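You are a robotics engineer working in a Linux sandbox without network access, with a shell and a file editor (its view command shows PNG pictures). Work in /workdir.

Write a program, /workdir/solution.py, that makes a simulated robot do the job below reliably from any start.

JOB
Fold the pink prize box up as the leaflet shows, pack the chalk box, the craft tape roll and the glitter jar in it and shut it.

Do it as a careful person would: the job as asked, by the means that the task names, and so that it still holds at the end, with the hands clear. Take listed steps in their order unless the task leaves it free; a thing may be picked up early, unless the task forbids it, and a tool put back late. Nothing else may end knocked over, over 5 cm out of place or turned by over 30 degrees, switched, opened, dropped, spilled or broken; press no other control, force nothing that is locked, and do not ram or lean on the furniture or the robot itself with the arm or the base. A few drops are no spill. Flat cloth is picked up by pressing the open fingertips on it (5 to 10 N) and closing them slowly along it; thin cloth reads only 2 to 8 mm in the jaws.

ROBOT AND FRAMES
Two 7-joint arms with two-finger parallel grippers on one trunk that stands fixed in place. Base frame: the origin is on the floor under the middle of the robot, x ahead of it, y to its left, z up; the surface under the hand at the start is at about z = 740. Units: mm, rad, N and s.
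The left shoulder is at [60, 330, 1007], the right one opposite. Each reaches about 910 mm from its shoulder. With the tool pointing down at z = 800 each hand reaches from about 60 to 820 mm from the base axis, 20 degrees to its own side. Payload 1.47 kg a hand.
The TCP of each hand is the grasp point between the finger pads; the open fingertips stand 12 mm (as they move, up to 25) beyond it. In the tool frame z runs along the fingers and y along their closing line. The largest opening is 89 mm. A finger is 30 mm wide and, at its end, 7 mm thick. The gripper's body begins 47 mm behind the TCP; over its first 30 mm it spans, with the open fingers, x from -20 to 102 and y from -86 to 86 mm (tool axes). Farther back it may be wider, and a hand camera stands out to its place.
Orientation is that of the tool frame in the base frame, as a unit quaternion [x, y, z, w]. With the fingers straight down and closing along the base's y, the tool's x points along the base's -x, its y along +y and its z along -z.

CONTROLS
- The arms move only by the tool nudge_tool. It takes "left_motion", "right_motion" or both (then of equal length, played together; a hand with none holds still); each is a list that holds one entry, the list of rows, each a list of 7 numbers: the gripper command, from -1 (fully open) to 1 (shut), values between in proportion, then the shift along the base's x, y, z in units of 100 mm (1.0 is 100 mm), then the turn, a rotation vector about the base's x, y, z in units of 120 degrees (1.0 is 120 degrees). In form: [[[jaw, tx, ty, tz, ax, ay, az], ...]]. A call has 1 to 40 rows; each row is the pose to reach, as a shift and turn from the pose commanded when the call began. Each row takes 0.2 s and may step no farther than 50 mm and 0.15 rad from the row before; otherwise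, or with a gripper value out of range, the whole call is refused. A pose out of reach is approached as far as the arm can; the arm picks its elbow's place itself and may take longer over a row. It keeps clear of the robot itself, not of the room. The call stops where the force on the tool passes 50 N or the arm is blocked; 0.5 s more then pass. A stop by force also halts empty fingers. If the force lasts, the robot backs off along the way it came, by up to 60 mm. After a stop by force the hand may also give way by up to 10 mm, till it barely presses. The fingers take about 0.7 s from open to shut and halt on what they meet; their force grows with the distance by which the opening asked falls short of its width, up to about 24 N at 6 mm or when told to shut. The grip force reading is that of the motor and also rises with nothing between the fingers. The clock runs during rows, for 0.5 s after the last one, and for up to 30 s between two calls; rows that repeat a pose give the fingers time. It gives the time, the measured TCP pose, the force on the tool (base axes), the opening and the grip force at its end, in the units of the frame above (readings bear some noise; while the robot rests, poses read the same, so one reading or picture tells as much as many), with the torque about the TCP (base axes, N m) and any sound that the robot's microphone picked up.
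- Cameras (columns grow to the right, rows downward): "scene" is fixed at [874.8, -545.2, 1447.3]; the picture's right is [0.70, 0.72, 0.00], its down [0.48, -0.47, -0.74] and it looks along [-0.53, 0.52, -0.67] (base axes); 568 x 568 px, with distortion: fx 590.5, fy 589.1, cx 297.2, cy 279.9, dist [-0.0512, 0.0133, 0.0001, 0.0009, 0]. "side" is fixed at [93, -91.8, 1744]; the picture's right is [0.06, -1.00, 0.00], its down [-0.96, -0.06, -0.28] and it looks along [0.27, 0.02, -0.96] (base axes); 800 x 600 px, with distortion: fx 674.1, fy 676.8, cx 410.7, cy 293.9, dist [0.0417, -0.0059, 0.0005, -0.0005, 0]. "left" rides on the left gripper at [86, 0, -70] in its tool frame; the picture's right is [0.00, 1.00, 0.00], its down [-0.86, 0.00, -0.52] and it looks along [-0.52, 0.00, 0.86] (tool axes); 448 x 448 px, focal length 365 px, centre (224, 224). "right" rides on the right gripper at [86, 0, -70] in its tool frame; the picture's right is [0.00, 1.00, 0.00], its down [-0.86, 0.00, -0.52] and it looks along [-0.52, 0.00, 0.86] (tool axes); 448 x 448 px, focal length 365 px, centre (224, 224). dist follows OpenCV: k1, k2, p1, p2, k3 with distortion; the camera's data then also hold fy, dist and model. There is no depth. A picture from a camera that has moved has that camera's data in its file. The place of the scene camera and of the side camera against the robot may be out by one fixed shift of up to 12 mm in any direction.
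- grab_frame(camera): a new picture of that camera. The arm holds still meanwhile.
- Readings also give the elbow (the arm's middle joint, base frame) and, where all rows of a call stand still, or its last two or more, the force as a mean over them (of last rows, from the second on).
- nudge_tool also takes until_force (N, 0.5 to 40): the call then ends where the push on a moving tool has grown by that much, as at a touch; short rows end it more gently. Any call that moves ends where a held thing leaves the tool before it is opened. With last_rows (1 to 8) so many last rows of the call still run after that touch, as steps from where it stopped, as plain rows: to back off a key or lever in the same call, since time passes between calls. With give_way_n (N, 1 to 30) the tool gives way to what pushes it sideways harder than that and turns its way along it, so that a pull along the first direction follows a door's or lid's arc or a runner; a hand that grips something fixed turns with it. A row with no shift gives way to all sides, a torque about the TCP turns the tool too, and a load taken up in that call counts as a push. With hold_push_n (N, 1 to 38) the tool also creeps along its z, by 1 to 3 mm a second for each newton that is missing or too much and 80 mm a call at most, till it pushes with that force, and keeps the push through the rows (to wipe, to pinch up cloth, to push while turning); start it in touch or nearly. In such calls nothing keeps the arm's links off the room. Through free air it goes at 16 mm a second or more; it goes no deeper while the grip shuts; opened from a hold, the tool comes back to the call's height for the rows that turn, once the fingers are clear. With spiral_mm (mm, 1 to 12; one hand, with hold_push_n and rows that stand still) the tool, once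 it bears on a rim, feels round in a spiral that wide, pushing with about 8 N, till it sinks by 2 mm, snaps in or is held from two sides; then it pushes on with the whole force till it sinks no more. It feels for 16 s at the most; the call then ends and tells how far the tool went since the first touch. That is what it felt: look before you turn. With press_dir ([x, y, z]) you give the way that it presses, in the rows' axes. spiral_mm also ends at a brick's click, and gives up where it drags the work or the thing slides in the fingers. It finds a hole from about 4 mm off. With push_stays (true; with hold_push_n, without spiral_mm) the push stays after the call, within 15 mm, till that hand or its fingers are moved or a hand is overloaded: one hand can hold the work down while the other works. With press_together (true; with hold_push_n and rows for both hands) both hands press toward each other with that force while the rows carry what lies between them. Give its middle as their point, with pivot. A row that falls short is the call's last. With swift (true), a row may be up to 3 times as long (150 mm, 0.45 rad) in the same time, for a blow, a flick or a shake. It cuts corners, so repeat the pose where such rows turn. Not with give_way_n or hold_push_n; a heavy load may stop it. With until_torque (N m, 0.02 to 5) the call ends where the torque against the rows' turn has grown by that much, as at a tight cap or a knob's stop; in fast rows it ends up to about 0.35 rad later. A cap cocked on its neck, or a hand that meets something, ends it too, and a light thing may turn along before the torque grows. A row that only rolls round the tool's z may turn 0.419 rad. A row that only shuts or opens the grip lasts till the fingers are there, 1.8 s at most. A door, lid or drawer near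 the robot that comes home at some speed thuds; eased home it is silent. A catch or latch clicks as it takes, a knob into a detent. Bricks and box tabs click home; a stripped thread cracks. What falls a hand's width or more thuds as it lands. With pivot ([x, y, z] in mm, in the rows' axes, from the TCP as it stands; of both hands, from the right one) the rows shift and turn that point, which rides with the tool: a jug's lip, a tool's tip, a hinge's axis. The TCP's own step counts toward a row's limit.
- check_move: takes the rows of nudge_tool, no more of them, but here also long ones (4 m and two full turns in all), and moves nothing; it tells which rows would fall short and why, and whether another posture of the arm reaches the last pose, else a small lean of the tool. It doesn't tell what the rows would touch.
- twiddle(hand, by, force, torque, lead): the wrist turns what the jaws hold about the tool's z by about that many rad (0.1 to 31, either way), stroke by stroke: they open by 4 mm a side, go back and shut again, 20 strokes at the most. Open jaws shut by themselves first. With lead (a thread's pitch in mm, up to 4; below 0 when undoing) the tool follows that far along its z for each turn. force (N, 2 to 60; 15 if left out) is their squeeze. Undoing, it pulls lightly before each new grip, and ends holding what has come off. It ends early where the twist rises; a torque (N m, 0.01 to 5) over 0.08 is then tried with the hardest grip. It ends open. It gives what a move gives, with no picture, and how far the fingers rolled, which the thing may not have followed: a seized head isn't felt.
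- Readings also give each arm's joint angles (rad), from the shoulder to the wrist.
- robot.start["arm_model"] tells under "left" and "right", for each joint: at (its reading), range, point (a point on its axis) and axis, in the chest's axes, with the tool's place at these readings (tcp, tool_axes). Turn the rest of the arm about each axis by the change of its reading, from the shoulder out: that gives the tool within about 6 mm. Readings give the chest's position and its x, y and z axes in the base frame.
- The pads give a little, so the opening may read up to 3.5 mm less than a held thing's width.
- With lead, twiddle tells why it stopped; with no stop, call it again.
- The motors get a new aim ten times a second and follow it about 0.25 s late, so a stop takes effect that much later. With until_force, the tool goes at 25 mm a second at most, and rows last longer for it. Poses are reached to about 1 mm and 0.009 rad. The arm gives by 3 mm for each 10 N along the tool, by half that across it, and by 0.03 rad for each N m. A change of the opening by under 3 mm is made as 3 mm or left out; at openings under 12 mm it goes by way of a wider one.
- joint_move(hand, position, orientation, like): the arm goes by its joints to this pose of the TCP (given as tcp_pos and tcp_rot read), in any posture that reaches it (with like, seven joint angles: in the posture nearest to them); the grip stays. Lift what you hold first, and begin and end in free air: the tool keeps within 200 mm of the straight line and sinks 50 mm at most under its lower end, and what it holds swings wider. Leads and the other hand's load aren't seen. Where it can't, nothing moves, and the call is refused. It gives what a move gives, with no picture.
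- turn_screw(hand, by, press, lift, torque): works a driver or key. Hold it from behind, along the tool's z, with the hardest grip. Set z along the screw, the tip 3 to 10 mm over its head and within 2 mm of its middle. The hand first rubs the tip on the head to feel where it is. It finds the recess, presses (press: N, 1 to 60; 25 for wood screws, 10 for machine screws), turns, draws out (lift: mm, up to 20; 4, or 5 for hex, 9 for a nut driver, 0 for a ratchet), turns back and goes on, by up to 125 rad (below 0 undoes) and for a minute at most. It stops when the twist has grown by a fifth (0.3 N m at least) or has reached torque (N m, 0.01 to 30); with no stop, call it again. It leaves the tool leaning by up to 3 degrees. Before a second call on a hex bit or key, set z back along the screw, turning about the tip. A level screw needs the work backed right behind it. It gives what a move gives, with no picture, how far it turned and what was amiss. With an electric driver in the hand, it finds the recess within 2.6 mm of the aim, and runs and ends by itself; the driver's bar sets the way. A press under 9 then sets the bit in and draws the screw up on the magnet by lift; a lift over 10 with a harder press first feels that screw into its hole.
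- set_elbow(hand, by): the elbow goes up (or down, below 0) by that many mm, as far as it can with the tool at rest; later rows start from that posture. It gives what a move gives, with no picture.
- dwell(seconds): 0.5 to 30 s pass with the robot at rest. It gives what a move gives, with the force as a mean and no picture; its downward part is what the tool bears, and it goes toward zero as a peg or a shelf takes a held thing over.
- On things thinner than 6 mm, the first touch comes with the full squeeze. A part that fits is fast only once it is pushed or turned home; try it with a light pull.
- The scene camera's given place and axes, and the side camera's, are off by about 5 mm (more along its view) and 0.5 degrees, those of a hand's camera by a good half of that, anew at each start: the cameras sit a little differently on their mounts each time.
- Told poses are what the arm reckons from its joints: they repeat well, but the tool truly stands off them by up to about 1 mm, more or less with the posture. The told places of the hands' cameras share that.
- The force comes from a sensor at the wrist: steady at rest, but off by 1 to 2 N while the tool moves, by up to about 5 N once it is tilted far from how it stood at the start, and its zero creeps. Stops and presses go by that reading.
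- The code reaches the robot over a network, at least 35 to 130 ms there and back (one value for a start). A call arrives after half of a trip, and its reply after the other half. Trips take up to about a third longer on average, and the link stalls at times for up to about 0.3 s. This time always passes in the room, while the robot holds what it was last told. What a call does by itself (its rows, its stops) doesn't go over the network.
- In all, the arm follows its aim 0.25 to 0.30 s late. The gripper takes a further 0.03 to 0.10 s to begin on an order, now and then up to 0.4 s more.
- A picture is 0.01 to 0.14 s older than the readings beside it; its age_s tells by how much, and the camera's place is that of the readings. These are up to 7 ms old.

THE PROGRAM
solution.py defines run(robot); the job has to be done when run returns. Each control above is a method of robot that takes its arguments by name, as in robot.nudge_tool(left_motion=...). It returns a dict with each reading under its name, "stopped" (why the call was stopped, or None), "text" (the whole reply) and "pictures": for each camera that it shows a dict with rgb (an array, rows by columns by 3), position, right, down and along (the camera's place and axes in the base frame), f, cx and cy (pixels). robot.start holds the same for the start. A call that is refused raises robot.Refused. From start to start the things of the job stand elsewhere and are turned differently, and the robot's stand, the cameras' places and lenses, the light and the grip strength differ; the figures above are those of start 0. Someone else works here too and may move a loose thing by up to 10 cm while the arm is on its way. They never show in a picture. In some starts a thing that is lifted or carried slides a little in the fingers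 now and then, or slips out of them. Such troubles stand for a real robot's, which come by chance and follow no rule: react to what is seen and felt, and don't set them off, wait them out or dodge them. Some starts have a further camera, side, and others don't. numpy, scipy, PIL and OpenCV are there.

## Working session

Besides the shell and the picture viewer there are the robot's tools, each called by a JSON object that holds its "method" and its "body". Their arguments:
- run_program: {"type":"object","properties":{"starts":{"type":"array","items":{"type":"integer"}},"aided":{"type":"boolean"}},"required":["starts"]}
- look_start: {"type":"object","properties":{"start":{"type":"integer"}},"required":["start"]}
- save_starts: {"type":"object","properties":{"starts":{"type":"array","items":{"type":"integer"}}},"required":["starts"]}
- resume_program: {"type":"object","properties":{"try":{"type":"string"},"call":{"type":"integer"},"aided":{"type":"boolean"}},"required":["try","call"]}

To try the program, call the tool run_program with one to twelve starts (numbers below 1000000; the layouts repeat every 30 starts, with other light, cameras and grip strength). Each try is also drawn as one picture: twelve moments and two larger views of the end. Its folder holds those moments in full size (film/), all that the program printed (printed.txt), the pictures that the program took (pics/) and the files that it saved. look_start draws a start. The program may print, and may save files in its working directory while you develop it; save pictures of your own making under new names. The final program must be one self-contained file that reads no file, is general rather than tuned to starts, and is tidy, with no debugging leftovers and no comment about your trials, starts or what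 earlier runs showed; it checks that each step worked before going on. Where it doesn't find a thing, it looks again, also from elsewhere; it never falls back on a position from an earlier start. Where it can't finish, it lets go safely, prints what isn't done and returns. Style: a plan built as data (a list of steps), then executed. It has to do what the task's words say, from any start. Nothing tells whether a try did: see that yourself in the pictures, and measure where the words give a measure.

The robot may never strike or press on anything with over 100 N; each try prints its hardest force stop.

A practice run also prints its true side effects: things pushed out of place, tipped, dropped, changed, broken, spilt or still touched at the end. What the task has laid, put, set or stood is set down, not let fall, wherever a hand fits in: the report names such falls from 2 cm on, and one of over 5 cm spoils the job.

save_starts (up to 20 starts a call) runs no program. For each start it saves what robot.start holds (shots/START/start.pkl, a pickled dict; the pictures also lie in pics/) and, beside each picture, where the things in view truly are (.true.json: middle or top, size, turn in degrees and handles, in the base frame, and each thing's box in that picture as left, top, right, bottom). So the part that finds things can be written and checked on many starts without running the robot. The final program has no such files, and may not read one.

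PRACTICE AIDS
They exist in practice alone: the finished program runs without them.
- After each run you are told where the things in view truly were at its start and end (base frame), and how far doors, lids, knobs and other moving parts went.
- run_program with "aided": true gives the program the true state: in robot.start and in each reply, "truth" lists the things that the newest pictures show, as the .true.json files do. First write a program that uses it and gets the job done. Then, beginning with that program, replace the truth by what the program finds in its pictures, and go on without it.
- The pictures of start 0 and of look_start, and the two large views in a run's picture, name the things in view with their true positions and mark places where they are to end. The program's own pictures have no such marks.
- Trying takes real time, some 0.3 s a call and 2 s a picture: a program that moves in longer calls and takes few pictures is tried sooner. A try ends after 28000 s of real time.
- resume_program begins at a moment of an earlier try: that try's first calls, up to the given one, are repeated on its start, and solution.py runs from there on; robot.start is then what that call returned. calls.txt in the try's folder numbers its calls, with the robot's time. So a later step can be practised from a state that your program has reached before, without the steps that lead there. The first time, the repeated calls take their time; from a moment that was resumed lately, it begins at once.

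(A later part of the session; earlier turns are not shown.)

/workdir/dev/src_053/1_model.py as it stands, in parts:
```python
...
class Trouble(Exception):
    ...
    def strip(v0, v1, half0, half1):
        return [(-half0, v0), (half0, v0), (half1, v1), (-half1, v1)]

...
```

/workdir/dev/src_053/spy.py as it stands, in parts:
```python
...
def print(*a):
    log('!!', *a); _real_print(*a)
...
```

```bash
cd /workdir; python3 - <<'EOF'
import glob,os,json
from PIL import Image,ImageDraw
ds=sorted(glob.glob('runs/057_start*'))
W=224
im=Image.new('RGB',(W*6,W*4))
for k,d in enumerate(ds):
    fs=sorted(glob.glob(d+'/pics/*_left.png'))
    for j,f in enumerate(fs[-2:]):
        p=Image.open(f).crop((54,0,394,340)).resize((W,W)); ImageDraw.Draw(p).text((3,3),d[-3:],fill='yellow')
        im.paste(p,(W*(k%6),W*(2*(k//6)+j)))
    print(d[-3:],len(glob.glob(d+'/pics/*.png')),'pics', open(d+'/printed.txt').read().strip()[:200])
im.save('dev/m1.png')
EOF
```

```text
301 62 pics The box is packed and shut.
302 62 pics The box is packed and shut.
304 62 pics The box is packed and shut.
305 64 pics The box is packed and shut.
307 61 pics The box is packed and shut.
309 66 pics The box is packed and shut.
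310 64 pics The box is packed and shut.
311 64 pics The box is packed and shut.
312 62 pics The box is packed and shut.
315 63 pics The box is packed and shut.
316 62 pics The box is packed and shut.
318 61 pics The box is packed and shut.
```

View /workdir/dev/m1.png

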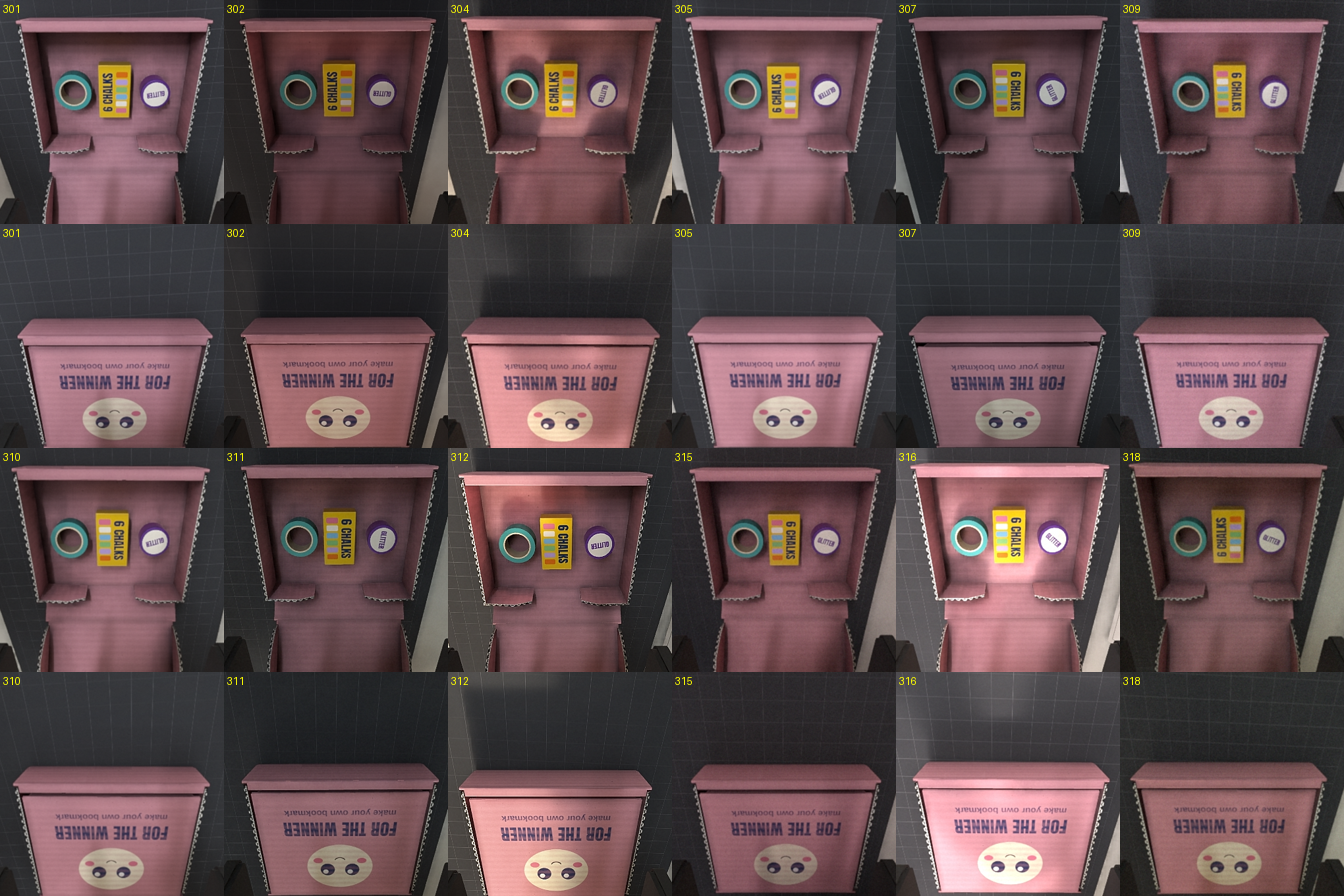

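```bash
cd /workdir && cmp solution.py dev/final_057.py && echo identical && python3 -m py_compile solution.py && echo compiles && wc -l solution.py && grep -nE "^(import|from) " solution.py; echo '--- file/truth/debug use:'; grep -nE "truth|open\(|pickle|imwrite|imread|\.save\(|np\.load|DEBUG" solution.py || echo none
```

```text
identical
compiles
1484 solution.py
7:from collections import namedtuple
8:from contextlib import suppress
10:import cv2
11:import numpy as np
12:from scipy.spatial.transform import Rotation
--- file/truth/debug use:
none
```

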